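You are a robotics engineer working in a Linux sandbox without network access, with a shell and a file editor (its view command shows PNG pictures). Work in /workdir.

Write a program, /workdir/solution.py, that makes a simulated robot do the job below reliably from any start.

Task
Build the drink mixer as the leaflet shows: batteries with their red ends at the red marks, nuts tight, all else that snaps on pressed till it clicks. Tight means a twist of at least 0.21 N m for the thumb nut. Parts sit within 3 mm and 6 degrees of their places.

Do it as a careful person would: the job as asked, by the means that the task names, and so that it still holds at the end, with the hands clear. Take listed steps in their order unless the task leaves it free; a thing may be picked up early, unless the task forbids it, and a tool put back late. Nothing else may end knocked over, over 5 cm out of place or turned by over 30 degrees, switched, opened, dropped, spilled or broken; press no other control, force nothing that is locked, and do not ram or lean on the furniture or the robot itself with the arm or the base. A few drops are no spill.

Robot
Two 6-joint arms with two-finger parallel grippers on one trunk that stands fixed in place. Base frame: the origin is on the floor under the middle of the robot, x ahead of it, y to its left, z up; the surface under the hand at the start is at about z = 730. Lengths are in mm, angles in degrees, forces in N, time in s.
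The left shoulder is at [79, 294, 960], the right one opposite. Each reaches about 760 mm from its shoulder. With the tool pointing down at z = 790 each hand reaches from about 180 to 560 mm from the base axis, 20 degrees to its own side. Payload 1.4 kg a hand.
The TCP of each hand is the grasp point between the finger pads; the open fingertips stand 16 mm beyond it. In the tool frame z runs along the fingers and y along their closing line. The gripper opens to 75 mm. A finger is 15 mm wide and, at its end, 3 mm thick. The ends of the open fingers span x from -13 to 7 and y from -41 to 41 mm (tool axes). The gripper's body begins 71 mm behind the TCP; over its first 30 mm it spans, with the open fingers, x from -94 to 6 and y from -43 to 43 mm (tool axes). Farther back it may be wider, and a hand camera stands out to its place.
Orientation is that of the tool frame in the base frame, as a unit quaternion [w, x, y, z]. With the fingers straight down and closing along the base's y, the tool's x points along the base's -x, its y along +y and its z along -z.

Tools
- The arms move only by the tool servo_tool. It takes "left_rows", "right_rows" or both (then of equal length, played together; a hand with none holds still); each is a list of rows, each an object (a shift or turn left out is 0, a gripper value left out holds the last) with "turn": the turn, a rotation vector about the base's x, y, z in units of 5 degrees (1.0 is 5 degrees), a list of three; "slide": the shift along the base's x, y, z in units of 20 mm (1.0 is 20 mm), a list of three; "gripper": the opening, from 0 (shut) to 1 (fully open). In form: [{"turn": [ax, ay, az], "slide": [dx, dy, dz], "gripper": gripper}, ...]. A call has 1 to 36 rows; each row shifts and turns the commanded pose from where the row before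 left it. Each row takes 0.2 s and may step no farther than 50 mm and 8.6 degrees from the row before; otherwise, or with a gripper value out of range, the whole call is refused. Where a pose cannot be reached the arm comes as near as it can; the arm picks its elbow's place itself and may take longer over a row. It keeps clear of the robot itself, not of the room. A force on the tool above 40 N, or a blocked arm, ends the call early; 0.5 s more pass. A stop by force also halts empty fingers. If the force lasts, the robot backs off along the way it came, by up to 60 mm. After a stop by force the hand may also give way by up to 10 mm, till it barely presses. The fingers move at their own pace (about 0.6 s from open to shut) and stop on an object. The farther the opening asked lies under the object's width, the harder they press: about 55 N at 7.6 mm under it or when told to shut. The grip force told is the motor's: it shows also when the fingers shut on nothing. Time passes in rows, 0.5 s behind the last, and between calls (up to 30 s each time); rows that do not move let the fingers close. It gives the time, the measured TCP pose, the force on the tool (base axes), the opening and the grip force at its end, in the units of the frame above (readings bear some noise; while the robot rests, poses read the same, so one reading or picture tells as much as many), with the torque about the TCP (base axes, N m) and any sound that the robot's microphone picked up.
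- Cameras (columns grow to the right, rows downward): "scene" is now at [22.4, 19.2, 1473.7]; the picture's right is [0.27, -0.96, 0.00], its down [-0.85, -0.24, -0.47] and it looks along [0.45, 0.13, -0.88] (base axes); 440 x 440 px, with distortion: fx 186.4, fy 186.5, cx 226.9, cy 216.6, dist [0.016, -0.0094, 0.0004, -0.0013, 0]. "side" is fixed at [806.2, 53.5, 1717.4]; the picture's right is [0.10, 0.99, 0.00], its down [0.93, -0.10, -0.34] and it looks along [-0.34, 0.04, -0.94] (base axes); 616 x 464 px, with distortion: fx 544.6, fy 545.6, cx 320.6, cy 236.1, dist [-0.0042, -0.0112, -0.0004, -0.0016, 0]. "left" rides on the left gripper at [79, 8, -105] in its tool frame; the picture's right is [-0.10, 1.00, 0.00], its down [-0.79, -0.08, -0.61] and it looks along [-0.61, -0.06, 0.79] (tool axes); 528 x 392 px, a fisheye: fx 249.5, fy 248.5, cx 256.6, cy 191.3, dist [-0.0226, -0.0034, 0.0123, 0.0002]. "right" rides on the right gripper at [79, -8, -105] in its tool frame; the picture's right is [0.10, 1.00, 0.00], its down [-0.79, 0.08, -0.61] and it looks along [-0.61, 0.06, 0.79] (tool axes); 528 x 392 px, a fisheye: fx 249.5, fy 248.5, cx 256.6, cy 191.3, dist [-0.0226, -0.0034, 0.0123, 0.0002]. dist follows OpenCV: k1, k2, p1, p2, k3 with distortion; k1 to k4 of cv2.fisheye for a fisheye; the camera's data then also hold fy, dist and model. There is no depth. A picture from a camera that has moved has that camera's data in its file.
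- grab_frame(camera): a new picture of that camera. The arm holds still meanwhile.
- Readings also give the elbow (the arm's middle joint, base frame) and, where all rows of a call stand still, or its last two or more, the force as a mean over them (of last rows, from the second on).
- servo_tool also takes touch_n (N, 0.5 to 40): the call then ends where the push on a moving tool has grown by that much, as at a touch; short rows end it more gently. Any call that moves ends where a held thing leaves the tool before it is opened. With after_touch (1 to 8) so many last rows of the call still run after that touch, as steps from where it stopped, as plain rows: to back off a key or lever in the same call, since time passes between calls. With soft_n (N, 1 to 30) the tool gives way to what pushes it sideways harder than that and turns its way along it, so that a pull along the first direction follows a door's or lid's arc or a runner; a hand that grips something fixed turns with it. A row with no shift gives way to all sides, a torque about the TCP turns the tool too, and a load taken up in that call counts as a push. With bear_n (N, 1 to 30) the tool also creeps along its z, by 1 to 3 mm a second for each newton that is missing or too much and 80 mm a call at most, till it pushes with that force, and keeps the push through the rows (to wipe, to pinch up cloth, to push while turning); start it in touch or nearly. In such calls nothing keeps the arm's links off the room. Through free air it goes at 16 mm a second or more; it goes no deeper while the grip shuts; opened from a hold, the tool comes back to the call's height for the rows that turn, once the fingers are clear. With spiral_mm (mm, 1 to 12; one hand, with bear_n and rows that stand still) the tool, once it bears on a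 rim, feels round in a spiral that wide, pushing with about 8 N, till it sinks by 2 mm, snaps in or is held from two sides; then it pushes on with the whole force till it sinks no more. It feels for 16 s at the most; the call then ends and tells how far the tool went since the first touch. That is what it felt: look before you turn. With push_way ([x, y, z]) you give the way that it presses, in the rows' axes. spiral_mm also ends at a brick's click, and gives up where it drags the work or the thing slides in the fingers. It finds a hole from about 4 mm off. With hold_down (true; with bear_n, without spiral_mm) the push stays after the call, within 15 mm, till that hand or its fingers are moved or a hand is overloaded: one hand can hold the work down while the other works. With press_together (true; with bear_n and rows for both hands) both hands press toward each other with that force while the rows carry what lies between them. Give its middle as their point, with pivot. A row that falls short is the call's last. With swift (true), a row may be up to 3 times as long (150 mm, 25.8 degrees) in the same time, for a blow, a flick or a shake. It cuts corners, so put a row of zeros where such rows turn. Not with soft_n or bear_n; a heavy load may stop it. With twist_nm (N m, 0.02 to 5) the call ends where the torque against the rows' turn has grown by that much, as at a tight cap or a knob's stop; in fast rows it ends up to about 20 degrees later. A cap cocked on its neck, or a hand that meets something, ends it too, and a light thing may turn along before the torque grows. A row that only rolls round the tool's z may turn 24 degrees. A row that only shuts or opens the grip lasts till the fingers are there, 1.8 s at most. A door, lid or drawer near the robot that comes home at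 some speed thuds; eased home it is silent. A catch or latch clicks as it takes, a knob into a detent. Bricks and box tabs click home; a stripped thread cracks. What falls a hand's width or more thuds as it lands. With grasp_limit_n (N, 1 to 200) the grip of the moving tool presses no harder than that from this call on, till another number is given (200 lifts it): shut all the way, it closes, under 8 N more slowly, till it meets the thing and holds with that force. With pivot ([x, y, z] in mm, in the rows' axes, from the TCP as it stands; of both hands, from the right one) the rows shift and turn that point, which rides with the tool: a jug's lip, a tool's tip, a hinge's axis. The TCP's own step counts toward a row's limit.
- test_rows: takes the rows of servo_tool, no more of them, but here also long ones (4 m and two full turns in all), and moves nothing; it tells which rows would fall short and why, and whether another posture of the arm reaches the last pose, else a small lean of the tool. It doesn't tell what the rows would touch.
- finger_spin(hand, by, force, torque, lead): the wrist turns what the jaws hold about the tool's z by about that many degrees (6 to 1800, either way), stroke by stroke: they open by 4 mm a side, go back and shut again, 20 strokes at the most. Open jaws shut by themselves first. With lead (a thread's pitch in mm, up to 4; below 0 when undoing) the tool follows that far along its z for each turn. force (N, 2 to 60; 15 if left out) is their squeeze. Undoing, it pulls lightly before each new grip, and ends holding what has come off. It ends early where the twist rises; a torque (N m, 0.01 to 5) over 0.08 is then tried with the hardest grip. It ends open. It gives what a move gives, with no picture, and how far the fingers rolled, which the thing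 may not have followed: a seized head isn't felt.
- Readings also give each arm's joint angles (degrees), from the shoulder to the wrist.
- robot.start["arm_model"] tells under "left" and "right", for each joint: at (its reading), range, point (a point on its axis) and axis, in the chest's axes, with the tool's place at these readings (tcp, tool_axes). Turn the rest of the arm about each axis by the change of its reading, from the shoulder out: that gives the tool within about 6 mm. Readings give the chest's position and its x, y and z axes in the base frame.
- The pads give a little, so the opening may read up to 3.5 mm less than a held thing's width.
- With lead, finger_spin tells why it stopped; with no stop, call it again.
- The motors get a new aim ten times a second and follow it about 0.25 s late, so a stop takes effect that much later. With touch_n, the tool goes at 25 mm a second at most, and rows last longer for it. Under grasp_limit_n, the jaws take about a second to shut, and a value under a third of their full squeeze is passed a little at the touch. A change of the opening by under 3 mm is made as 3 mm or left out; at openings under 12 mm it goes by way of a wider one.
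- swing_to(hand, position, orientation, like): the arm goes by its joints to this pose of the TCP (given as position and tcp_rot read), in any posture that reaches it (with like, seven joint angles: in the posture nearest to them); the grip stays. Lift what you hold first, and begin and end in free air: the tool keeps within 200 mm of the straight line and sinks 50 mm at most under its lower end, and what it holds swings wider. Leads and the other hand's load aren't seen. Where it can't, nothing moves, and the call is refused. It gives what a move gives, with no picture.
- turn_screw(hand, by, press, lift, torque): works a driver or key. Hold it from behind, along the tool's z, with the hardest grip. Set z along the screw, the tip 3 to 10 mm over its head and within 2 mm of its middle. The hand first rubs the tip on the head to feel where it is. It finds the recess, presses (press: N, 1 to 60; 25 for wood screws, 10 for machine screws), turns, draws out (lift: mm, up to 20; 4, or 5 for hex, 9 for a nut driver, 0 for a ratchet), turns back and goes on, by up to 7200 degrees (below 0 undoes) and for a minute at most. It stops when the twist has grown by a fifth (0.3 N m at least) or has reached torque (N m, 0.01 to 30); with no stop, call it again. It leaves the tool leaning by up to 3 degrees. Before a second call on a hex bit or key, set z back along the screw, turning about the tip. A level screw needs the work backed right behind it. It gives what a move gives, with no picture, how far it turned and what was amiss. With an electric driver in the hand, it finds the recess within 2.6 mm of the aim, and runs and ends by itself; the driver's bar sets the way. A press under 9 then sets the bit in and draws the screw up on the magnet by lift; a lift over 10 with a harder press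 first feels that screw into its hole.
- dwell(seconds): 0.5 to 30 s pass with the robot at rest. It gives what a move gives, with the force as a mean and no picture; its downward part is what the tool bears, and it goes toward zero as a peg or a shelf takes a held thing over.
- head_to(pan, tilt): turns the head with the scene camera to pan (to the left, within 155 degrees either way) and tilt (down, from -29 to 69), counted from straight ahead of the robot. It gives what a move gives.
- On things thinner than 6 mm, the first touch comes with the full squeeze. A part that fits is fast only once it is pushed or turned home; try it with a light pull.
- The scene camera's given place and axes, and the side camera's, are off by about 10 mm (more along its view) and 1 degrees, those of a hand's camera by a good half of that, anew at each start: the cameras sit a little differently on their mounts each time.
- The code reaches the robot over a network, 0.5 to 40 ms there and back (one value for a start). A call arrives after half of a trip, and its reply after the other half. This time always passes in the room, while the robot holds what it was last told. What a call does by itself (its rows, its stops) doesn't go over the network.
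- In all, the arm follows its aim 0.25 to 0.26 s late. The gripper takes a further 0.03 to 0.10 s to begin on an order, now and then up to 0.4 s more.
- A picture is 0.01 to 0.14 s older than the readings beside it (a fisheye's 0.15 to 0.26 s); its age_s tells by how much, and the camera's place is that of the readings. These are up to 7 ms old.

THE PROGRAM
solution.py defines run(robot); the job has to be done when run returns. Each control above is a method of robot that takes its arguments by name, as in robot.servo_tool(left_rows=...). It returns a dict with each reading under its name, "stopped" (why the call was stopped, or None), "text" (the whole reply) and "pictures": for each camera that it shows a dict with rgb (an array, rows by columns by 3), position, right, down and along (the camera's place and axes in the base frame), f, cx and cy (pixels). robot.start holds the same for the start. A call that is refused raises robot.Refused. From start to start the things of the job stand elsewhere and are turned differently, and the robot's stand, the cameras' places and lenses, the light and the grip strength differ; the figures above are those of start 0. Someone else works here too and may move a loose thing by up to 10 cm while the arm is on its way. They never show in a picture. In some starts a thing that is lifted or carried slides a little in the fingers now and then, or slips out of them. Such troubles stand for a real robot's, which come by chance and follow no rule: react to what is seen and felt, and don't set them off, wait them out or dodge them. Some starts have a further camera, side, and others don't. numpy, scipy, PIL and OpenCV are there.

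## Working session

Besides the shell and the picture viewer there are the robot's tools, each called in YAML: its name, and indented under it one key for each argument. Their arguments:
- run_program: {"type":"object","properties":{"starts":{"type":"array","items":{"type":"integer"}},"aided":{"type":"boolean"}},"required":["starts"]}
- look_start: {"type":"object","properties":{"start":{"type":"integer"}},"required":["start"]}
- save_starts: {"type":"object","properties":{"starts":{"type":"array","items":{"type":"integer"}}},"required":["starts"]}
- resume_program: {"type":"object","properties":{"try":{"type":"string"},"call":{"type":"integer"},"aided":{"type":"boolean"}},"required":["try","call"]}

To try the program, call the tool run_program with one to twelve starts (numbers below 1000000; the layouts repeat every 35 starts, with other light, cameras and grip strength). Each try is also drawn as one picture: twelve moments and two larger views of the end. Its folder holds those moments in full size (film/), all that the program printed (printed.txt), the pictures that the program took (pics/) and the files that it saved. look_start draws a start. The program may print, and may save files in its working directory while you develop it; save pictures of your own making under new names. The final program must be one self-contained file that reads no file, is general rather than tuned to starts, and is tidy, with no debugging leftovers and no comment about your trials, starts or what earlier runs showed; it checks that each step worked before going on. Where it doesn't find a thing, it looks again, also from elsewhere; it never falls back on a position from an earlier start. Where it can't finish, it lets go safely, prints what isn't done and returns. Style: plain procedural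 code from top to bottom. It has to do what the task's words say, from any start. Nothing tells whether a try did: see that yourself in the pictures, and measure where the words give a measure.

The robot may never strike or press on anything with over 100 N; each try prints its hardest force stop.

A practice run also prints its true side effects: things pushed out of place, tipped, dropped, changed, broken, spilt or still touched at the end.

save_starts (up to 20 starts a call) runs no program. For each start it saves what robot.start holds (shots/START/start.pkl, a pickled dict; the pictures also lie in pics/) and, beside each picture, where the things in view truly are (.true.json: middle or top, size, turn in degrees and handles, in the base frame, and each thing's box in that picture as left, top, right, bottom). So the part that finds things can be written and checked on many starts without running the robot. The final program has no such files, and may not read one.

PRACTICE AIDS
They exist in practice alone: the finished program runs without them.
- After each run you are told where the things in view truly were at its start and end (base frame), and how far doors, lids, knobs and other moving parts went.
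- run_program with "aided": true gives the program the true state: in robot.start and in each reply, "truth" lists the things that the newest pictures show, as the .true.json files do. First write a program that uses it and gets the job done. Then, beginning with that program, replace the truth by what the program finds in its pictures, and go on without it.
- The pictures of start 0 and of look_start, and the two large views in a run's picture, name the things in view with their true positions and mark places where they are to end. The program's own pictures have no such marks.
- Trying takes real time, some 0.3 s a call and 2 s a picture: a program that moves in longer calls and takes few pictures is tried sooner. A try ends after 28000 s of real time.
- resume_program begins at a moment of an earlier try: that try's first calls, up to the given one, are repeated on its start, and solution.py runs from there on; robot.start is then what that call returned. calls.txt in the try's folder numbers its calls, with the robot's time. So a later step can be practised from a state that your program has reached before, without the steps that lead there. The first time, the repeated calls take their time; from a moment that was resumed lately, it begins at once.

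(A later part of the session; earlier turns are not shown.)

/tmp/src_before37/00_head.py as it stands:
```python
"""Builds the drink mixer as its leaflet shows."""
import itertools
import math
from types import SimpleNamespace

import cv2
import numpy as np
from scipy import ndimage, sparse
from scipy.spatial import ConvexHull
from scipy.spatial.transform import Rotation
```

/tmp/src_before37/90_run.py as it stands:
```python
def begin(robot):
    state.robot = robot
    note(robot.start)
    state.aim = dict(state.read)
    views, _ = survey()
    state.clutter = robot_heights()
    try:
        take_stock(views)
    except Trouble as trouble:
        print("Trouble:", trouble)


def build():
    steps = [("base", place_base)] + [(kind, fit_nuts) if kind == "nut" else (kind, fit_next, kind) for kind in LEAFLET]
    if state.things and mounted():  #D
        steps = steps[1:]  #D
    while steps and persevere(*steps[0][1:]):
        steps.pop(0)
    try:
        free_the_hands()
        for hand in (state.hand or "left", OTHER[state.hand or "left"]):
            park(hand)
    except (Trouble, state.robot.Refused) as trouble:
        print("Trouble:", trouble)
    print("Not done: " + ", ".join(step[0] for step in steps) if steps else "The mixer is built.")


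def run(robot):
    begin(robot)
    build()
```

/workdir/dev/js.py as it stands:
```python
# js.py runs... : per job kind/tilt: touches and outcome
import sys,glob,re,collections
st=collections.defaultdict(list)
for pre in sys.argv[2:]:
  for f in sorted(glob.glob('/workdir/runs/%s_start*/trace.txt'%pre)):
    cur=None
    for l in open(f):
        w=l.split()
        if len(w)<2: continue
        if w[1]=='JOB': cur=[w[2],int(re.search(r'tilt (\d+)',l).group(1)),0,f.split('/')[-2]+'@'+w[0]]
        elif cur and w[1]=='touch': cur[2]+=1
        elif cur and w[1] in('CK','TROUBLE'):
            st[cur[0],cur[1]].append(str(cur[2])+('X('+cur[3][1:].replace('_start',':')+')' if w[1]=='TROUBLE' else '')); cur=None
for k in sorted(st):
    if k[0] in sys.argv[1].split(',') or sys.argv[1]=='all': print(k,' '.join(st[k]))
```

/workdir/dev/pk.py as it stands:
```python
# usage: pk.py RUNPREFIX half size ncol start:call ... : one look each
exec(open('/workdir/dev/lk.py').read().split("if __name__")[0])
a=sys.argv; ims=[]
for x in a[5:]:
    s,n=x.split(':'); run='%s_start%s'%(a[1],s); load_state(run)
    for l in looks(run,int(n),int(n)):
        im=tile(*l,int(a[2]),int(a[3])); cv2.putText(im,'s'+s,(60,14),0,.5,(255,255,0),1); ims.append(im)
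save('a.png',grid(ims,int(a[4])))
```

```bash
cd /workdir && python3 dev/js.py all 038 039 040 041 | cut -c1-150; python3 dev/pk.py 041 40 330 3 262:1494 262:1871 262:2053
```

```text
('battery', 0) 2 1 1 2 1 2 1 2 2 2 1 2 1 1 1 1 0X(40:252@129) 1 1 1 1 1 0X(40:260@312) 2 1 1 1 1 3 1 1 0X(41:270@120) 1 1 1 1
('battery', 10) 0X(38:181@255) 1 1 1 1 3 1
('battery', 22) 2 1 1 3 1 1 2 1 1 1 1 1 1 1 1 1 1 1 2 1 1 1 1 1 1 1 1 1 1 1 2 2 1 1 2 1 2 1 1 1 1 1 1 1 1 1 3 1 1 1 2 1 1 1 1 3 1 1 1 1 1 1 1 1 1 2 1 
('battery', 32) 2 1 3 3 1 1 1
('beaker', 0) 4 2 28X(38:187@1076) 28X(38:187@1555) 1
('beaker', 10) 1 1 1 2
('beaker', 20) 1 1 1 3 1 1 1 1 1 1X(41:265@710) 1
('beaker', 28) 1 1 1 1 1 1 2 1 1 1 2
('beaker', 63) 1
('beaker', 69) 1 0X(41:271@828)
('beaker', 75) 1 1 1 1 1 0X(41:271@764) 1
('bridge', 0) 1 1 1 1 1 1
('bridge', 10) 1 1 1 2 1 1 2 0X(41:263@757) 1 1
('bridge', 20) 1 2 1 2 2 2 1 1
('bridge', 28) 2 0X(38:196@647) 2 9
('bridge', 35) 9 9 1
('bridge', 42) 1
('cover', 0) 2 2 3 2 2 2 2 2 2 2 2 2 2
('cover', 10) 2 2 2 2 2 2 2 2 3 2 2 2 2
('cover', 20) 2 3 2 2 2 2 3
('cover', 28) 3
('dish', 35) 0X(39:216@928)
('dish', 42) 2 2 2
('dish', 48) 2 2 2 2 2 2 3 2 2 2 2 0X(39:237@553) 2 2 2 2 2 2 2 2 2 4X(41:262@801) 2 2 2 2 2 2 2 2 2
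('dish', 52) 2 2
('knob', 0) 2 1 1 7 1 1 1 1 20
('knob', 10) 5 1 3 5 1 1 1 1 1 1 1 1 28 1 1 1 5
('knob', 20) 1 1 1 7 7 1
('knob', 30) 1
('knob', 35) 2
('motor', 0) 1 1
('motor', 10) 1 1 0X(40:259@1677) 28X(40:259@4098) 28X(40:259@4901) 1 1
('motor', 20) 1 0X(38:178@1540) 1 1 1 1 1 1 1 28X(40:259@1754) 28X(40:259@2562) 28X(40:259@2934) 28X(40:259@3719) 28X(40:259@4496) 1 1 1 1 10 1 1
('motor', 28) 1 1 1 28X(40:259@2166) 28X(40:259@3308) 1 1
('nut', 0) 3 4 3 4 4 4 3 4 2
('nut', 10) 2 2 3 15 2 2 4 2 2 6 7 5 2 2 2 2
('nut', 20) 2 2 3 6 3 2 2 2 2 3 3 5 2 3 2 2 2 4 2 2 15 30X(41:262@1842) 2 2 3 2 2 6
('nut', 28) 2 2 0X(41:263@1229) 2
('nut', 30) 2 7
('nut', 35) 2
('nut', 42) 3 3
('ring', 0) 1 1 1 6
('ring', 10) 1 1 1 1 1 3 1 1 2 1 2
('ring', 20) 1 2 1 1 2 1 1 1 1 2 1 1 1 1 1 2 1 2 1 3 1 1 1 1 2 1 1
('ring', 28) 1 1 1 3 1 1 1 1 1 1
('ring', 35) 1
('ring', 42) 2 1 2 2 2 1
('ring', 48) 2
('sleeve', 20) 1 1 1 1 1 1 0X(39:238@711) 1 1
('sleeve', 28) 3 2 1 1 0X(38:194@720) 1 2 1 9 1 1 1 9 1 1 2 1 2 1 1 1 1 1 1 1
('sleeve', 35) 1 1 2 2 9 4 2X(39:229@702) 1 2 1 2 2 2 1 2 1 1 2
('sleeve', 42) 2 1 1 1 1 1 1 1 2 1 1 1
('sleeve', 48) 4X(40:252@764) 1
('sleeve', 63) 7X(38:175@1101) 4X(39:237@735)
('whisk', 20) 2 2 2 2
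('whisk', 28) 3 0X(39:229@1618) 2 2 2 2 2 2 2
('whisk', 35) 4 2 2 2 2 2 2 2 2 2
('whisk', 42) 0X(40:253@1720) 3 4
('whisk', 48) 2 5
('whisk', 52) 3 4 0X(41:268@1605)
('whisk', 57) 2 0X(41:274@1547)
```

View /workdir/v/a.png

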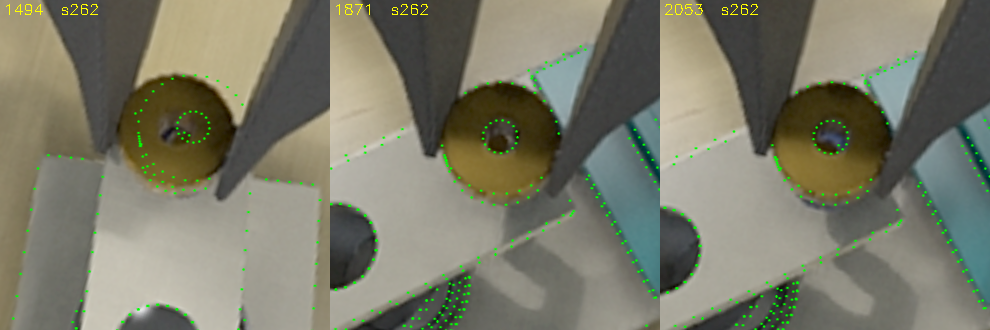

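```bash
cd /workdir && cat src/75_handling.py
```

```text
# ---------------------------------------------------------------- handling the parts

PECKS = [(0, 0), (-2.3, 0), (2.3, 0), (-1.2, 2), (-1.2, -2), (1.2, 2), (1.2, -2), (0, 0), (-4.5, 0), (4.5, 0),
         (-3.5, 2), (-3.5, -2), (3.5, 2), (3.5, -2)]
LENGTHWISE_PECKS = [(0, 0), (-1.7, 0), (1.7, 0), (-3.4, 0), (3.4, 0), (0, 0), (-5, 0), (5, 0)]
WHISK_NECK = 9.5
NUT_SEAT, NUT_PITCH, NUT_TORQUE = 159, 1.25, 0.42


def grasp(hand, thing, n, turn):
    """Brings the fingers round a thing, looking on the way, and shuts them."""
    kind, grip = thing["kind"], HOLDS[thing["kind"]][n]
    thing["T"] = thing["T"] @ yawed(turn)
    lift = lift_at(kind, thing["T"])
    state.handled.add(kind)
    work_with(hand, grip["width"] + ROOM_TO_OPEN)
    travel(hand, raised(thing["T"] @ grip["G"], lift))
    views = [look(hand)]
    refit(thing, views)
    settle(hand, raised(thing["T"] @ grip["G"], lift - 3), 2.5)
    for up, within in ((20, 1.5), (0, 0.8)):
        follow(hand, [raised(thing["T"] @ grip["G"], up + 2)], 12)
        settle(hand, raised(thing["T"] @ grip["G"], up), within)
        views.append(look(hand))
        refit(thing, views)
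    settle(hand, thing["T"] @ grip["G"], 1.2)
    jaws(hand, 0)
    off = inv(tool(hand)) @ thing["T"] @ grip["G"]
    thing.update(grip=grip, snags=0, G=grip["G"] @ inv(pose(off[:3, 3] * [1, 0, 1], rot(rotvec(off) * [0, 1, 0]))))
    state.held = thing
    trace("  shut", kind, off[:3, 3], rotvec(off), "w", state.width[hand])  #D
    if not is_holding(hand):
        release(hand, ROOM_TO_OPEN)
        raise Trouble(f"the fingers missed the {kind}")


def pick(hand, thing, n, turn):
    grasp(hand, thing, n, turn)
    if thing["kind"] == "sleeve" and abs(thing["T"][2, 3] - TABLE - 8) < 4 and tilt_of(thing["T"]) < 10:
        state.things.append({"kind": "peg", "T": pose([*thing["T"][:2, 3], TABLE])})
    check_hold(hand, lifted=False)
    back_out(hand)
    check_hold(hand)


def release(hand, spare):
    relax(hand)
    thing, state.held = state.held, None
    thing["T"] = tool(hand) @ inv(thing["G"])
    jaws(hand, max(thing["grip"]["width"], state.width[hand]) + spare)


def set_down(hand, T):
    """Sets the held part down on the table at this pose."""
    thing = state.held
    travel(hand, raised(T @ thing["G"], lift_at(thing["kind"], T)))
    check_hold(hand)
    follow(hand, [raised(T @ thing["G"], 9)], 10)
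    settle(hand, raised(T @ thing["G"], 6), 1.2)
    lower(hand, raised(T @ thing["G"], -4), most=5)
    release(hand, ROOM_TO_OPEN)
    thing["T"] = shifted(T, (thing["T"][:3, 3] - T[:3, 3]) * [1, 1, 0])
    back_out(hand)
    refit(thing, [look(hand)])


def rake(hand, thing, T, pull):
    """Sets the shut fingertips on a part, or into it, at this pose, and draws it along."""
    offset = T[:3, 3] - thing["T"][:3, 3]
    state.handled.add(thing["kind"])
    work_with(hand, 0)
    travel(hand, raised(T, 30))
    refit(thing, [look(hand)])
    T = pose([*(thing["T"][:3, 3] + offset)[:2], T[2, 3]], T[:3, :3])
    settle(hand, raised(T, 12), 1.5)
    if lower(hand, T, most=18) > 13:
        raise Trouble("the fingertips land too high")
    press(hand, 4, apply(tool(hand), [0, 0, 16]))
    start = tool(hand)
    for _ in range(3):
        left = (pull - gap(start, tool(hand))[0]) * [1, 1, 0]
        if left @ unit(pull) < 8 or not servo(hand, rows_along(pose(), [pose(left * min(1, 45 / norm(left)))], 6) + [{}]):
            break
    thing["T"] = drawn(thing, gap(start, tool(hand))[0] * [1, 1, 0])
    trace("  raked", *gap(start, tool(hand)), state.reply[hand + "_wrist_force"])  #D
    back_out(hand)
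    refit(thing, [look(hand)], 16)


def drawn(thing, pull):
    """Where a part ends when the fingertips on it move so far: one that lies on its side rolls half as far."""
    across = np.cross(UP, thing["T"][:3, 2])
    return shifted(thing["T"], pull - across * (across @ pull) / 2)


def drag_base(hand, n):
    """Takes the base by its battery box and slides it to its goal."""
    base = the_base()
    grasp(hand, base, n, 0)
    goal = base["goal"] @ base["G"]
    goal[2, 3] = tool(hand)[2, 3]
    steer(hand, [goal], 8)
    for _ in range(3):
        shift, turn = gap(tool(hand), goal)
        servo(hand, rows_along(pose(), [pose(shift.clip(-15, 15) * [1, 1, 0], rot(turn.clip(-5, 5) * [0, 0, 1]))], 8) + [{}])
    release(hand, ROOM_TO_OPEN)
    box = apply(tool(hand), base["grip"]["pinch"])
    flat = yawed(yaw_of(base["T"]), [0, 0, TABLE])
    put_base(shifted(flat, (box - apply(flat @ inv(base["T"]), box)) * [1, 1, 0]))
    back_out(hand)
    refit_base(look(hand), 20)


def over(seat, up, aside=(0, 0, 0)):
    """The tool's pose that has the held part so far above its seat."""
    return shifted(the_base()["T"] @ seat @ state.held["G"], UP * up + aside)


def touch(hand, seat, entry, offset):
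    """Lets the part down on its guide, off the middle along and across the fingers. Gives the height above the seat that it comes to."""
    closing = tool(hand)[:3, 1] * [1, 1, 0]
    aside = offset[0] * np.cross(closing, UP) + offset[1] * closing
    relax(hand)
    steer(hand, [over(seat, entry + 7, (tool(hand)[:3, 3] - over(seat, 0)[:3, 3]) * [1, 1, 0])])
    settle(hand, over(seat, entry + 5, aside), 1.0)
    height = entry - 7 + lower(hand, over(seat, entry - 7, aside))
    trace("  touch", offset, "%.1f" % (height - entry), part_at(hand, seat))  #D
    if not is_holding(hand):
        raise Trouble(f"the {state.held['kind']} was knocked out of the fingers")
    return height


def enter(hand, seat, entry):
    """Tries spot after spot till the part sinks past its guide's rim; a shallow guide's rim is felt first."""
    rim = entry if entry > 6 else touch(hand, seat, entry, (6, 0))
    pecks = LENGTHWISE_PECKS if state.held["kind"] == "battery" else PECKS
    return any(touch(hand, seat, entry, offset) < rim - (4.5 if entry > 6 else 2.2) for offset in pecks)


def sink(hand, seat, height):
    """Lowers the part along its guide. Gives how far above this height it stays."""
    return lower(hand, over(seat, height, (tool(hand)[:3, 3] - over(seat, 0)[:3, 3]) * [1, 1, 0]))


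def press_home(hand, at, snaps):
    """Presses down through this point, harder and harder, till a snap is heard."""
    point = apply(inv(tool(hand)), at)
    for newtons in (9, 13, 17, 21, 25, 29):
        if state.snaps > snaps or not press(hand, newtons, apply(tool(hand), point)):
            break
        trace("  press", newtons, tool(hand)[:3, 3], state.reply[hand + "_wrist_force"])  #D
    relax(hand)
    return state.snaps > snaps


def fingertips_at(point, R):
    """The tool's pose, with these axes, at which the shut fingers' lowest part is at this point."""
    tips = np.vstack([TIP, TIP * [1, -1, 1]]) @ R.T
    return pose(point - tips[tips[:, 2] < tips[:, 2].min() + 1].mean(0), R)


def push_home(hand, thing):
    """Presses a part that lies in its seat with the shut fingertips. Tells whether it snapped."""
    top = np.r_[apply(thing["T"], MIDDLES[thing["kind"]])[:2], apply(thing["T"], SKINS[thing["kind"]])[:, 2].max()]
    T, snaps = fingertips_at(top, tool(hand)[:3, :3]), state.snaps
    jaws(hand, 0)
    settle(hand, raised(T, 7), 1.0)
    lower(hand, raised(T, -4))
    press_home(hand, top, snaps)
    follow(hand, [raised(T, 25)], 8)
    return state.snaps > snaps


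def insert(hand, seat):
    """Takes the held part from above its seat all the way in. Tells whether it got there; it may still have to snap."""
    kind, snaps = state.held["kind"], state.snaps
    how = LEAFLET[kind]
    travel(hand, over(seat, how.entry + HOVER))
    refit_base(check_hold(hand))
    follow(hand, [over(seat, how.entry + 10)], 10)
    settle(hand, over(seat, how.entry + 8), 1.2)
    refit_base(check_hold(hand))
    if not enter(hand, seat, how.entry):
        return False
    if kind == "whisk" and (sink(hand, seat, WHISK_NECK + 5) > 3 or not enter(hand, seat, WHISK_NECK)):
        return False
    height = sink(hand, seat, -5) - 5
    trace("  down %.1f" % height, part_at(hand, seat))  #D
    middle = apply(tool(hand) @ inv(state.held["G"]), MIDDLES[kind])
    if how.snaps:
        return height < 11 and (press_home(hand, middle, snaps) or height < 6)
    if height > 3.5:
        press(hand, 9, middle)
        trace("  pushed", part_at(hand, seat))  #D
        relax(hand)
        height = sink(hand, seat, -5) - 5
    if kind == "beaker" and height < 4.5:
        relax(hand)
        settle(hand, over(seat, height + 2), 0.6)
        trace("  centred", part_at(hand, seat))  #D
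    return height < 4.5 + how.entry / 45


def centre(hand, thing, seat):
    """Shifts a part that has play in its seat till it is seen to stand in the middle."""
    kind, grip, aside = thing["kind"], thing["grip"], np.zeros(3)
    for tried in range(4):
        sits_at(thing, seat, look(hand))
        home = the_base()["T"] @ seat
        off = (apply(thing["T"], MIDDLES[kind]) - apply(home, MIDDLES[kind])) * [1, 1, 0]
        trace("  centre", off)  #D
        if not 1.3 + 0.3 * tried < norm(off) < 7:
            break
        aside -= 0.7 * off * (tried > 0)
        follow(hand, [shifted(home @ grip["G"], off + 4 * UP)], 8)
        settle(hand, shifted(home @ grip["G"], off), 0.7)
        jaws(hand, 0)
        thing["G"], state.held = grip["G"], thing
        settle(hand, shifted(tool(hand), aside - off + 2 * UP), 0.5)
        release(hand, LEAFLET[kind].spare)
        follow(hand, [raised(tool(hand), 30)], 8)


def mount(hand, thing, seat, turn):
    """Seats the held part, lets go and looks whether it sits."""
    snaps = state.snaps
    if not any(insert(hand, seat @ yawed(turn)) for _ in range(2)):
        raise Trouble(f"the {thing['kind']} does not go in")
    release(hand, LEAFLET[thing["kind"]].spare)
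    follow(hand, [raised(tool(hand), 30)], 8)
    if thing["kind"] == "beaker":
        centre(hand, thing, seat @ yawed(turn))
    finish(hand, thing, seat, state.snaps > snaps)


def finish(hand, thing, seat, snapped):
    """Looks whether a part sits; one that has yet to snap is pressed home first."""
    thing["checked"] = True
    sits = sits_at(thing, seat, look(hand))
    if LEAFLET[thing["kind"]].snaps and not snapped:
        snapped = push_home(hand, thing)
        sits = sits_at(thing, seat, look(hand)) and (snapped or state.snaps > sum(LEAFLET[part["kind"]].snaps for part in mounted()))
    if sits:
        thing.update(seat=seat, T=the_base()["T"] @ seat)


def widest_stroke(nut):
    """The hand, the hold and the first and last angle of the best clockwise stroke on a nut: long, upright and with a bent elbow."""
    maps, strokes = room(nut), []
    for hand, grip in itertools.product(SIDE, HOLDS["nut"]):
        poses = [nut["T"] @ yawed(turn) @ grip["G"] for turn in ANY_TURN]
        free = [min(joint_slack(hand, joints(hand, raised(T, up))) for up in (-8, 0)) > 7 and ease(hand, T, 37, maps, 20, True) >= 0 for T in poses]
        bends = [min(joints(hand, T)[2] - state.offsets[hand][2], 52) for T in poses]
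        for first, steps in itertools.product(range(len(poses)), range(2, 13)):
            passed = range(first - steps, first + 1)
            if all(free[k] for k in passed):
                score = 15 * steps - 2 * grip["tilt"] + 5 * min(bends[k] for k in passed) + 20 * (hand == state.hand)
                strokes.append((score, hand, grip, 15 * first, 15 * (first - steps)))
    if not strokes:
        raise Trouble("no room to turn the nut")
    return max(strokes, key=lambda stroke: stroke[0])[1:]


def twist(hand, T, degrees, **options):
    """Commands a further clockwise turn about this pose's axis."""
    steps = np.linspace(0, degrees, math.ceil(degrees / 5) + 1)[1:]
    path = [as_read(hand, T @ yawed(-step) @ inv(T) @ tool(hand)) for step in steps]
    return servo(hand, rows_along(state.read[hand], path, 20), **options)


def pull_tight(hand, T, room_left):
    """Turns on by small steps, as far as there is room, till the nut bears the torque."""
    torques = [0]
    for _ in range(int(min(room_left, 45) / 3)):
        if not twist(hand, T, 3) or not servo(hand, [{}, {}]):
            break
        torques.append(state.reply[hand + "_torque"][2])
        if min(torques[-2:]) > NUT_TORQUE - 0.05 and np.mean(torques[-2:]) > NUT_TORQUE:
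            trace("  tight", np.array(torques) * 100)  #D
            return True
    trace("  not tight", np.array(torques) * 100)  #D
    return False


def tighten(nut):
    """Screws a nut down stroke by stroke till it is tight."""
    hand, grip, first, last = widest_stroke(nut)
    trace("TIGHTEN", hand, grip["tilt"], first, last)  #D
    work_with(hand, 37)
    travel(hand, raised(nut["T"] @ yawed(first) @ grip["G"], 20))
    for stroke in range(int(4000 / (first - last))):
        if stroke % 4 == 0:
            refit_base(look(hand))
        T = nut["T"]
        settle(hand, T @ yawed(first) @ grip["G"], 1.0)
        jaws(hand, 0)
        if abs(state.width[hand] - grip["width"]) > 3:
            jaws(hand, 37)
            del nut["seat"]
            raise Trouble("the nut is off its post")
        start = tool(hand)
        free = servo(hand, [row([0, 0, -3])]) and twist(hand, T, first - last, twist_nm=0.2)
        turned = (yaw_of(start @ inv(tool(hand))) + 30) % 360 - 30
        trace("  stroke", stroke, "%.0f" % turned, (inv(T) @ tool(hand) @ inv(grip["G"]))[:3, 3], nut["seat"][2, 3], state.reply[hand + "_torque"])  #D
        nut["tight"] = not free and pull_tight(hand, T, first - last - turned + 5)
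        relax(hand)
        jaws(hand, 37)
        nut["seat"] = raised(nut["seat"], max(-NUT_PITCH * turned / 360, NUT_SEAT - nut["seat"][2, 3]))
        put_base(the_base()["T"])
        if nut["tight"]:
            return
        now = first - (yaw_of(start @ inv(tool(hand))) + 30) % 360 + 30
        follow(hand, [nut["T"] @ yawed(turn) @ grip["G"] for turn in [*np.arange(now, first, 7), first]], 25)
    raise Trouble("the nut does not get tight")
```

```bash
cd /workdir && cat src/45_robot.py src/70_looking.py
```

```text
# ---------------------------------------------------------------- the robot

state = SimpleNamespace(robot=None, reply=None, read={}, aim={}, width={}, play={"left": 0.0, "right": 0.0},
                        errors={"left": np.zeros(24), "right": np.zeros(24)}, mount={}, given_mount={}, wood={},
                        foot={}, offsets={}, clear={}, way_out={"left": 0, "right": 0}, snaps=0,
                        things=[], clutter=None, bare=None, hand=None, held=None, failed=[], handled=set())


class Trouble(Exception):
    """A step did not go as it should."""


def note(reply):
    for hand in SIDE:
        w, x, y, z = reply[hand + "_tcp_rot"]
        T = pose(reply[hand + "_position"], Rotation.from_quat([x, y, z, w]).as_matrix())
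        swing = inverse(hand, T)[0] - inverse(hand, state.read.get(hand, T))[0]
        state.play[hand] = np.clip(state.play[hand] + swing / 0.15, -1, 1)
        state.read[hand], state.width[hand] = T, reply[hand + "_gripper_width"]
    state.reply = reply
    listen(reply)
    return reply


def listen(reply):
    state.snaps += sum("heard" in line and ("snap" in line or "click" in line) for line in reply["text"].splitlines())


def tool(hand):
    """Where the hand's TCP truly is."""
    return true_flange(hand, state.read[hand], state.errors[hand], state.play[hand])


def as_read(hand, T):
    return read_flange(hand, T, state.errors[hand], state.play[hand])


def row(shift=(0, 0, 0), turn=(0, 0, 0)):
    return {"slide": [float(v) / 20 for v in shift], "turn": [float(v) / 5 for v in turn]}


def rows_along(start, path, pace):
    """Rows that lead through these poses, at most pace mm each."""
    rows = []
    for goal in path:
        shift, turn = gap(start, goal)
        count = math.ceil(max(norm(shift) / pace, norm(turn) / 8, 1e-6))
        rows += [row(shift / count, turn / count)] * count
        start = goal
    return rows


def servo(hand, rows, **options):
    """Plays rows and keeps track of the commanded pose. Tells whether they ran to their end."""
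    for first in range(0, len(rows), 36):
        reply = note(state.robot.servo_tool(**{hand + "_rows": rows[first:first + 36]}, **options))
        if reply["stopped"] or "out of reach" in reply["text"]:
            state.aim[hand] = state.read[hand]
            if state.held and "left the tool" in reply["text"]:
                raise Trouble(f"the {state.held['kind']} slipped out of the fingers")
            return False
        for step in rows[first:first + 36]:
            aim = state.aim.get(hand, state.read[hand])
            state.aim[hand] = pose(aim[:3, 3] + 20 * np.array(step.get("slide", 0)), rot(5 * np.array(step.get("turn", [0, 0, 0]))) @ aim[:3, :3])
    return True


def steer(hand, path, pace=5, **options):
    """Commands the hand along these poses, whatever holds it back."""
    return servo(hand, rows_along(state.aim[hand], [as_read(hand, T) for T in path], pace) + [{}], **options)


def follow(hand, path, pace=35, **options):
    """Moves a free hand from where it is along these poses."""
    state.aim[hand] = state.read[hand]
    return steer(hand, path, pace, **options)


def nudge(hand, T, share):
    """Moves the joints gently a share of the way to this pose; a nearly straight elbow, which would swing far, is spared."""
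    q = inverse(hand, state.read[hand])
    start, places, axes = forward(hand, q)
    slopes = np.r_[np.radians(np.cross(axes, start[:3, 3] - places)).T, 3 * axes.T]
    shift, turn = gap(start, as_read(hand, T))
    change = share * np.linalg.solve(slopes.T @ slopes + 0.3 * np.eye(6), slopes.T @ np.r_[shift, 3 * turn])
    path = [forward(hand, on_the_way)[0] for on_the_way in np.linspace(q, q + change, math.ceil(np.abs(change).max() / 1.3) + 1)[1:]]
    return servo(hand, rows_along(start, path, 10) + [{}])


def settle(hand, T, within=0.8):
    """Nudges the hand, which trails its command, until it stands at this pose."""
    state.aim[hand] = state.read[hand]
    for tried in range(11):
        shift, turn = gap(tool(hand), T)
        if max(norm(shift), norm(turn)) < within * (1 + max(tried - 3, 0) / 4) or not nudge(hand, T, 1 if norm(shift) > 3 else 0.8):
            break
        if norm(gap(state.read[hand], state.aim[hand])[0]) > 25:
            relax(hand)
            break
    state.aim[hand] = state.read[hand]
    if norm(gap(tool(hand), T)[0]) > 5 + within:
        trace("  held back", *gap(tool(hand), T), state.reply[hand + "_wrist_force"])  #D
        raise Trouble("the hand is held back")


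def jaws(hand, width, **options):
    return servo(hand, [{"gripper": float(np.clip(width / 75, 0, 1))}, {}], **options)


def raw_picture(hand):
    reply = state.robot.grab_frame(camera=hand)
    listen(reply)
    shot = reply["pictures"][hand]
    axes = Rotation.from_matrix(np.array([shot["right"], shot["down"], shot["along"]]).T).as_matrix()
    return {"hand": hand, "rgb": shot["rgb"], "focal": np.array([shot["f"], shot["fy"]]), "centre": np.array([shot["cx"], shot["cy"]]),
            "dist": shot["dist"], "T": pose(shot["position"], axes), "read": state.read[hand], "play": state.play[hand]}


@functools.cache
def lens_field(height, width):
    field = np.zeros((height, width), np.float32)
    field[3:-3, 3:-3] = np.hypot(*np.ogrid[3 - height // 2:height // 2 - 3, 3 - width // 2:width // 2 - 3]) < 250
    return field


def develop(view, hands):
    """Adds the colours, as shares of the table's, and what hides the view."""
    view["colour"] = view["rgb"].astype(np.float32) / state.wood[view["hand"]]
    view["field"], view["hands"] = lens_field(*view["rgb"].shape[:2]), hands
    return view


def picture(hand):
    view = raw_picture(hand)
    view["tool"] = true_flange(hand, view["T"] @ inv(state.given_mount[hand]), state.errors[hand], view["play"])
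    view["T"], view["clear"] = view["tool"] @ state.mount[hand], True
    return develop(view, [(gripper(state.width[hand]), view["tool"]), (gripper(state.width[OTHER[hand]]), tool(OTHER[hand]))])


def press(hand, newtons, at):
    """Bears straight down through this point: each soft joint is asked for the torque that takes."""
    q = inverse(hand, state.read[hand])
    T, places, axes = forward(hand, q)
    torques = np.cross(axes, T[:3, 3] + at - tool(hand)[:3, 3] - places)[:, 2] * newtons / 1000
    return servo(hand, rows_along(state.aim[hand], [forward(hand, q - np.degrees(torques / STIFFNESS))[0]], 10) + [{}] * 2)


def relax(hand):
    """Takes the command back to where the hand stands, for as long as that eases it and does not just move it."""
    before = np.inf
    for _ in range(4):
        lead = norm(gap(state.aim[hand], state.read[hand])[0])
        if not 1.5 < lead < 0.7 * before:
            break
        servo(hand, rows_along(state.aim[hand], [state.read[hand]], 15) + [{}])
        before = lead
    state.aim[hand] = state.read[hand]


def lower(hand, T, most=9.0):
    """Lets the hand straight down to this pose, steering it on the way, till it is there or bears on something;
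    far above the pose it pushes harder. Gives how far above the pose it stays."""
    sunk = 0
    for _ in range(60):
        shift, turn = gap(tool(hand), T)
        lead, twist = gap(state.read[hand], state.aim[hand])
        if shift[2] > -0.7 or lead[2] < -most - max(8 * (sunk > 1), 12 * (shift[2] < -19)):
            break
        aside = 0.7 * shift[:2] - 0.5 * lead[:2] * (norm(lead[:2]) > 6)
        down = np.clip(-shift[2] / 2 - 4, 2.5, 22) if lead[2] > -6 else 2.5
        if not servo(hand, rows_along(pose(), [pose([*aside, -down], rot(0.5 * turn * (norm(twist) < 4)))], 6) + [{}]):
            break
        sunk = gap(tool(hand), T)[0][2] - shift[2]
    return -gap(tool(hand), T)[0][2]
# ---------------------------------------------------------------- keeping track of the parts

FIRM = ("sleeve", "bridge", "motor")


def the_base():
    return state.things[0]


def mounted(*kinds):
    return [thing for thing in state.things if "seat" in thing and (thing["kind"] in kinds or not kinds)]


def loose(*kinds):
    return [thing for thing in state.things if "seat" not in thing and thing["kind"] in (kinds or LEAFLET)]


def free_seats(kind):
    return [seat for seat in LEAFLET[kind].seats if not any(norm(part["seat"][:2, 3] - seat[:2, 3]) < 9 for part in mounted(kind))]


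def put_base(T):
    the_base()["T"] = T
    for part in mounted():
        part["T"] = T @ part["seat"]


def take_stock(views):
    """Finds the base and all parts that are not yet on it, and maps the rest of the room."""
    fitted, known = mounted(), []
    add_depth(views, [])
    for kind, count in COUNTS.items():
        wanted = count - len(mounted(kind))
        seats = [known[0]["T"] @ seat for seat in free_seats(kind)] if kind in state.handled and known else []
        found = search(kind, views, known, wanted, [thing["T"] for thing in loose(kind)], seats) if wanted else []
        trace("found", kind, *["%.2f@%d,%d,%d" % (t["score"], *t["T"][:3, 3]) for t in found[:wanted + 1]])  #D
        found = [thing for thing in found[:wanted] if thing["score"] > (0.15 if kind == "base" else 0.28)]
        if kind == "base":
            if not found:
                raise Trouble("the base is not to be seen")
            for part in fitted:
                part["T"] = found[0]["T"] @ part["seat"]
            found += fitted + loose("peg")
        known += found
        add_depth(views, found)
    state.things = known
    state.clutter, state.bare = map_clutter(views)


def look_around():
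    """New pictures of the whole table, from above all that has been built."""
    views, maps = [], room()
    for hand in SIDE:
        work_with(hand, 75)
        for x, y, z, heading, tilt, roll in SURVEY:
            try:
                travel(hand, mirrored(hand, x, y, z + 35, heading, tilt + 6, roll), maps)
            except Trouble:
                continue
            views.append(dict(picture(hand), clear=state.clear[hand]))
    return views


def look(hand):
    """A close picture; what the hand holds hides part of it."""
    view = picture(hand)
    if state.held:
        state.held["T"] = view["tool"] @ inv(state.held["G"])
        view["hands"].append((SHAPES[state.held["kind"]], state.held["T"]))
    return view


def moved(piece, by):
    if "planes" in piece:
        return hull(piece["corners"] + by)
    return dict(piece, low=piece["low"] + by[2], high=piece["high"] + by[2], at=piece["at"] + by * [1, 1, 0])


def likeliest(fits, bonus=0.08):
    """The best of some fits; the first, made from where the thing should be, has a head start."""
    return max(fits, key=lambda result: result[1] + bonus * (result is fits[0]))


def refit_base(view, radius=10):
    """Fits the base, with the parts that sit on it without play, to a close picture."""
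    T, firm = the_base()["T"], mounted(*FIRM)
    shape = SHAPES["base"] + [moved(piece, part["seat"][:3, 3]) for part in firm for piece in SHAPES[part["kind"]]]
    others = shapes_near(all_but(the_base(), state.held, *firm), T[:3, 3])
    slid = slide_onto(shape, yawed(yaw_of(T), [*T[:2, 3], TABLE]), [view], radius, others)
    T, match = likeliest([fit(shape, start, [view], [3, 3, 1.5, 0.6, 0.6, 2], others, spans=coarse + SPANS)
                          for start, coarse in ((T, ()), (slid, ()), (slid, (8, 6)))], 0.03)
    trace("  base", *gap(the_base()["T"], T), "m %.2f" % match)  #D
    if match < 0.27:
        raise Trouble("the base is not where it was")
    put_base(T)


def refit(thing, views, radius=7):
    """Fits a loose part to close pictures, unless something hides most of it; the last picture has to show that it is still there."""
    kind, T = thing["kind"], thing["T"]
    if kind == "base":
        return refit_base(views[-1])
    others, view = shapes_near(all_but(thing), T[:3, 3]), views[-1]
    if len(shown_edges(SHAPES[kind], T, view, others)[0]) < 0.55 * len(shown_edges(SHAPES[kind], T, view, [])[0]):
        return
    if len(views) == 1:
        T = slide_onto(SHAPES[kind], T, views, radius, others)
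    middle = pose(apply(T, MIDDLES[kind]))
    T = fit(SHAPES[kind], T, views, leeway(kind), others, middle)[0]
    match, colour = fit(SHAPES[kind], T, [view], leeway(kind), others, middle, SPANS[-2:])[1], paint_match(kind, T, [view], others)
    trace("  fit", kind, *gap(thing["T"], T), "m %.2f c %.2f v %d" % (match, colour, len(views)))  #D
    doubts = sum(failed == kind for failed, _ in state.failed[:-1])
    if (match < 0.14 and colour < 0.4) or (len(views) == 1 and match + min(colour, 0.3) < 0.42 - 0.06 * doubts):
        raise Trouble(f"the {kind} is not where it was")
    thing["T"] = T


def is_holding(hand):
    width = state.held["grip"]["width"]
    return max(width - 3.5, 0.6) < state.width[hand] < width + 3.5


def check_hold(hand, lifted=True):
    """Takes a picture and corrects where the part sits in the fingers: they push it level as they shut, and later it may slide down."""
    thing = state.held
    if not is_holding(hand):
        raise Trouble(f"the {thing['kind']} is not in the fingers")
    view = look(hand)
    closing = view["tool"][:3, 1]
    frame = yawed(np.degrees(np.arctan2(-closing[0], closing[1])), apply(view["tool"], thing["grip"]["pinch"]))
    spread = [0.3, 0.7, 1.5, 0.7, 0.5 if thing["kind"] == "beaker" else 3, 0.7] if lifted else [1, 1, 0.3, 0.7, 1, 1]
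    others = shapes_near(all_but(thing), frame[:3, 3])
    fits = [fit(SHAPES[thing["kind"]], raised(thing["T"], -drop), [dict(view, hands=view["hands"][:2])], spread, others, frame)
            for drop in ((0, 4, 8, 12) if lifted else (0,))]
    T, match = likeliest(fits)
    trace("  in hand", *gap(inv(frame) @ thing["T"], inv(frame) @ T), "m", *["%.2f" % f[1] for f in fits])  #D
    if match > 0.15:
        thing["T"], thing["G"] = T, inv(T) @ view["tool"]
    return view


def sits_at(thing, seat, view):
    """Whether a picture shows the part in its seat, or beside a shallow one; its pose is set to what is seen."""
    refit_base(view)
    kind, T = thing["kind"], the_base()["T"] @ seat
    others = shapes_near(all_but(thing), T[:3, 3])
    frame = pose(apply(T, MIDDLES[kind]))
    starts = [T] + [slide_onto(SHAPES[kind], T, [view], 8, others)] * (LEAFLET[kind].entry < 19)
    fits = [fit(SHAPES[kind], start, [view], [2, 2, 0.7, 1, 1, 2], others, frame) for start in starts]
    thing["T"], match = likeliest(fits, 0.15)
    shift, turn = gap(inv(the_base()["T"]) @ T, inv(the_base()["T"]) @ thing["T"])
    trace("  SITS", kind, shift, turn, "m", *["%.2f" % f[1] for f in fits], "c %.2f" % paint_match(kind, thing["T"], [view], others))  #D
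    return match > 0.15 and norm(shift) < 3.5
```

```bash
cd /workdir && cat src/90_run.py && cat src/00_head.py
```

```text
def begin(robot):
    state.robot = robot
    note(robot.start)
    state.aim = dict(state.read)
    views = survey()
    state.clutter = robot_heights()
    try:
        take_stock(views)
    except Trouble as trouble:
        print("Trouble:", trouble)


def build():
    steps = [("base", place_base)] + [(kind, fit_nuts) if kind == "nut" else (kind, fit_next, kind) for kind in LEAFLET]
    if state.things and mounted():  #D
        steps = steps[1:]  #D
    while steps and persevere(*steps[0][1:]):
        steps.pop(0)
    try:
        free_the_hands()
        for hand in (state.hand or "left", OTHER[state.hand or "left"]):
            park(hand)
    except (Trouble, state.robot.Refused) as trouble:
        print("Trouble:", trouble)
    print("Not done: " + ", ".join(step[0] for step in steps) if steps else "The mixer is built.")


def run(robot):
    begin(robot)
    build()
"""Builds the drink mixer as its leaflet shows."""
import functools
import itertools
import math
from types import SimpleNamespace

import cv2
import numpy as np
from scipy import ndimage, sparse
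from scipy.spatial import ConvexHull
from scipy.spatial.transform import Rotation
```

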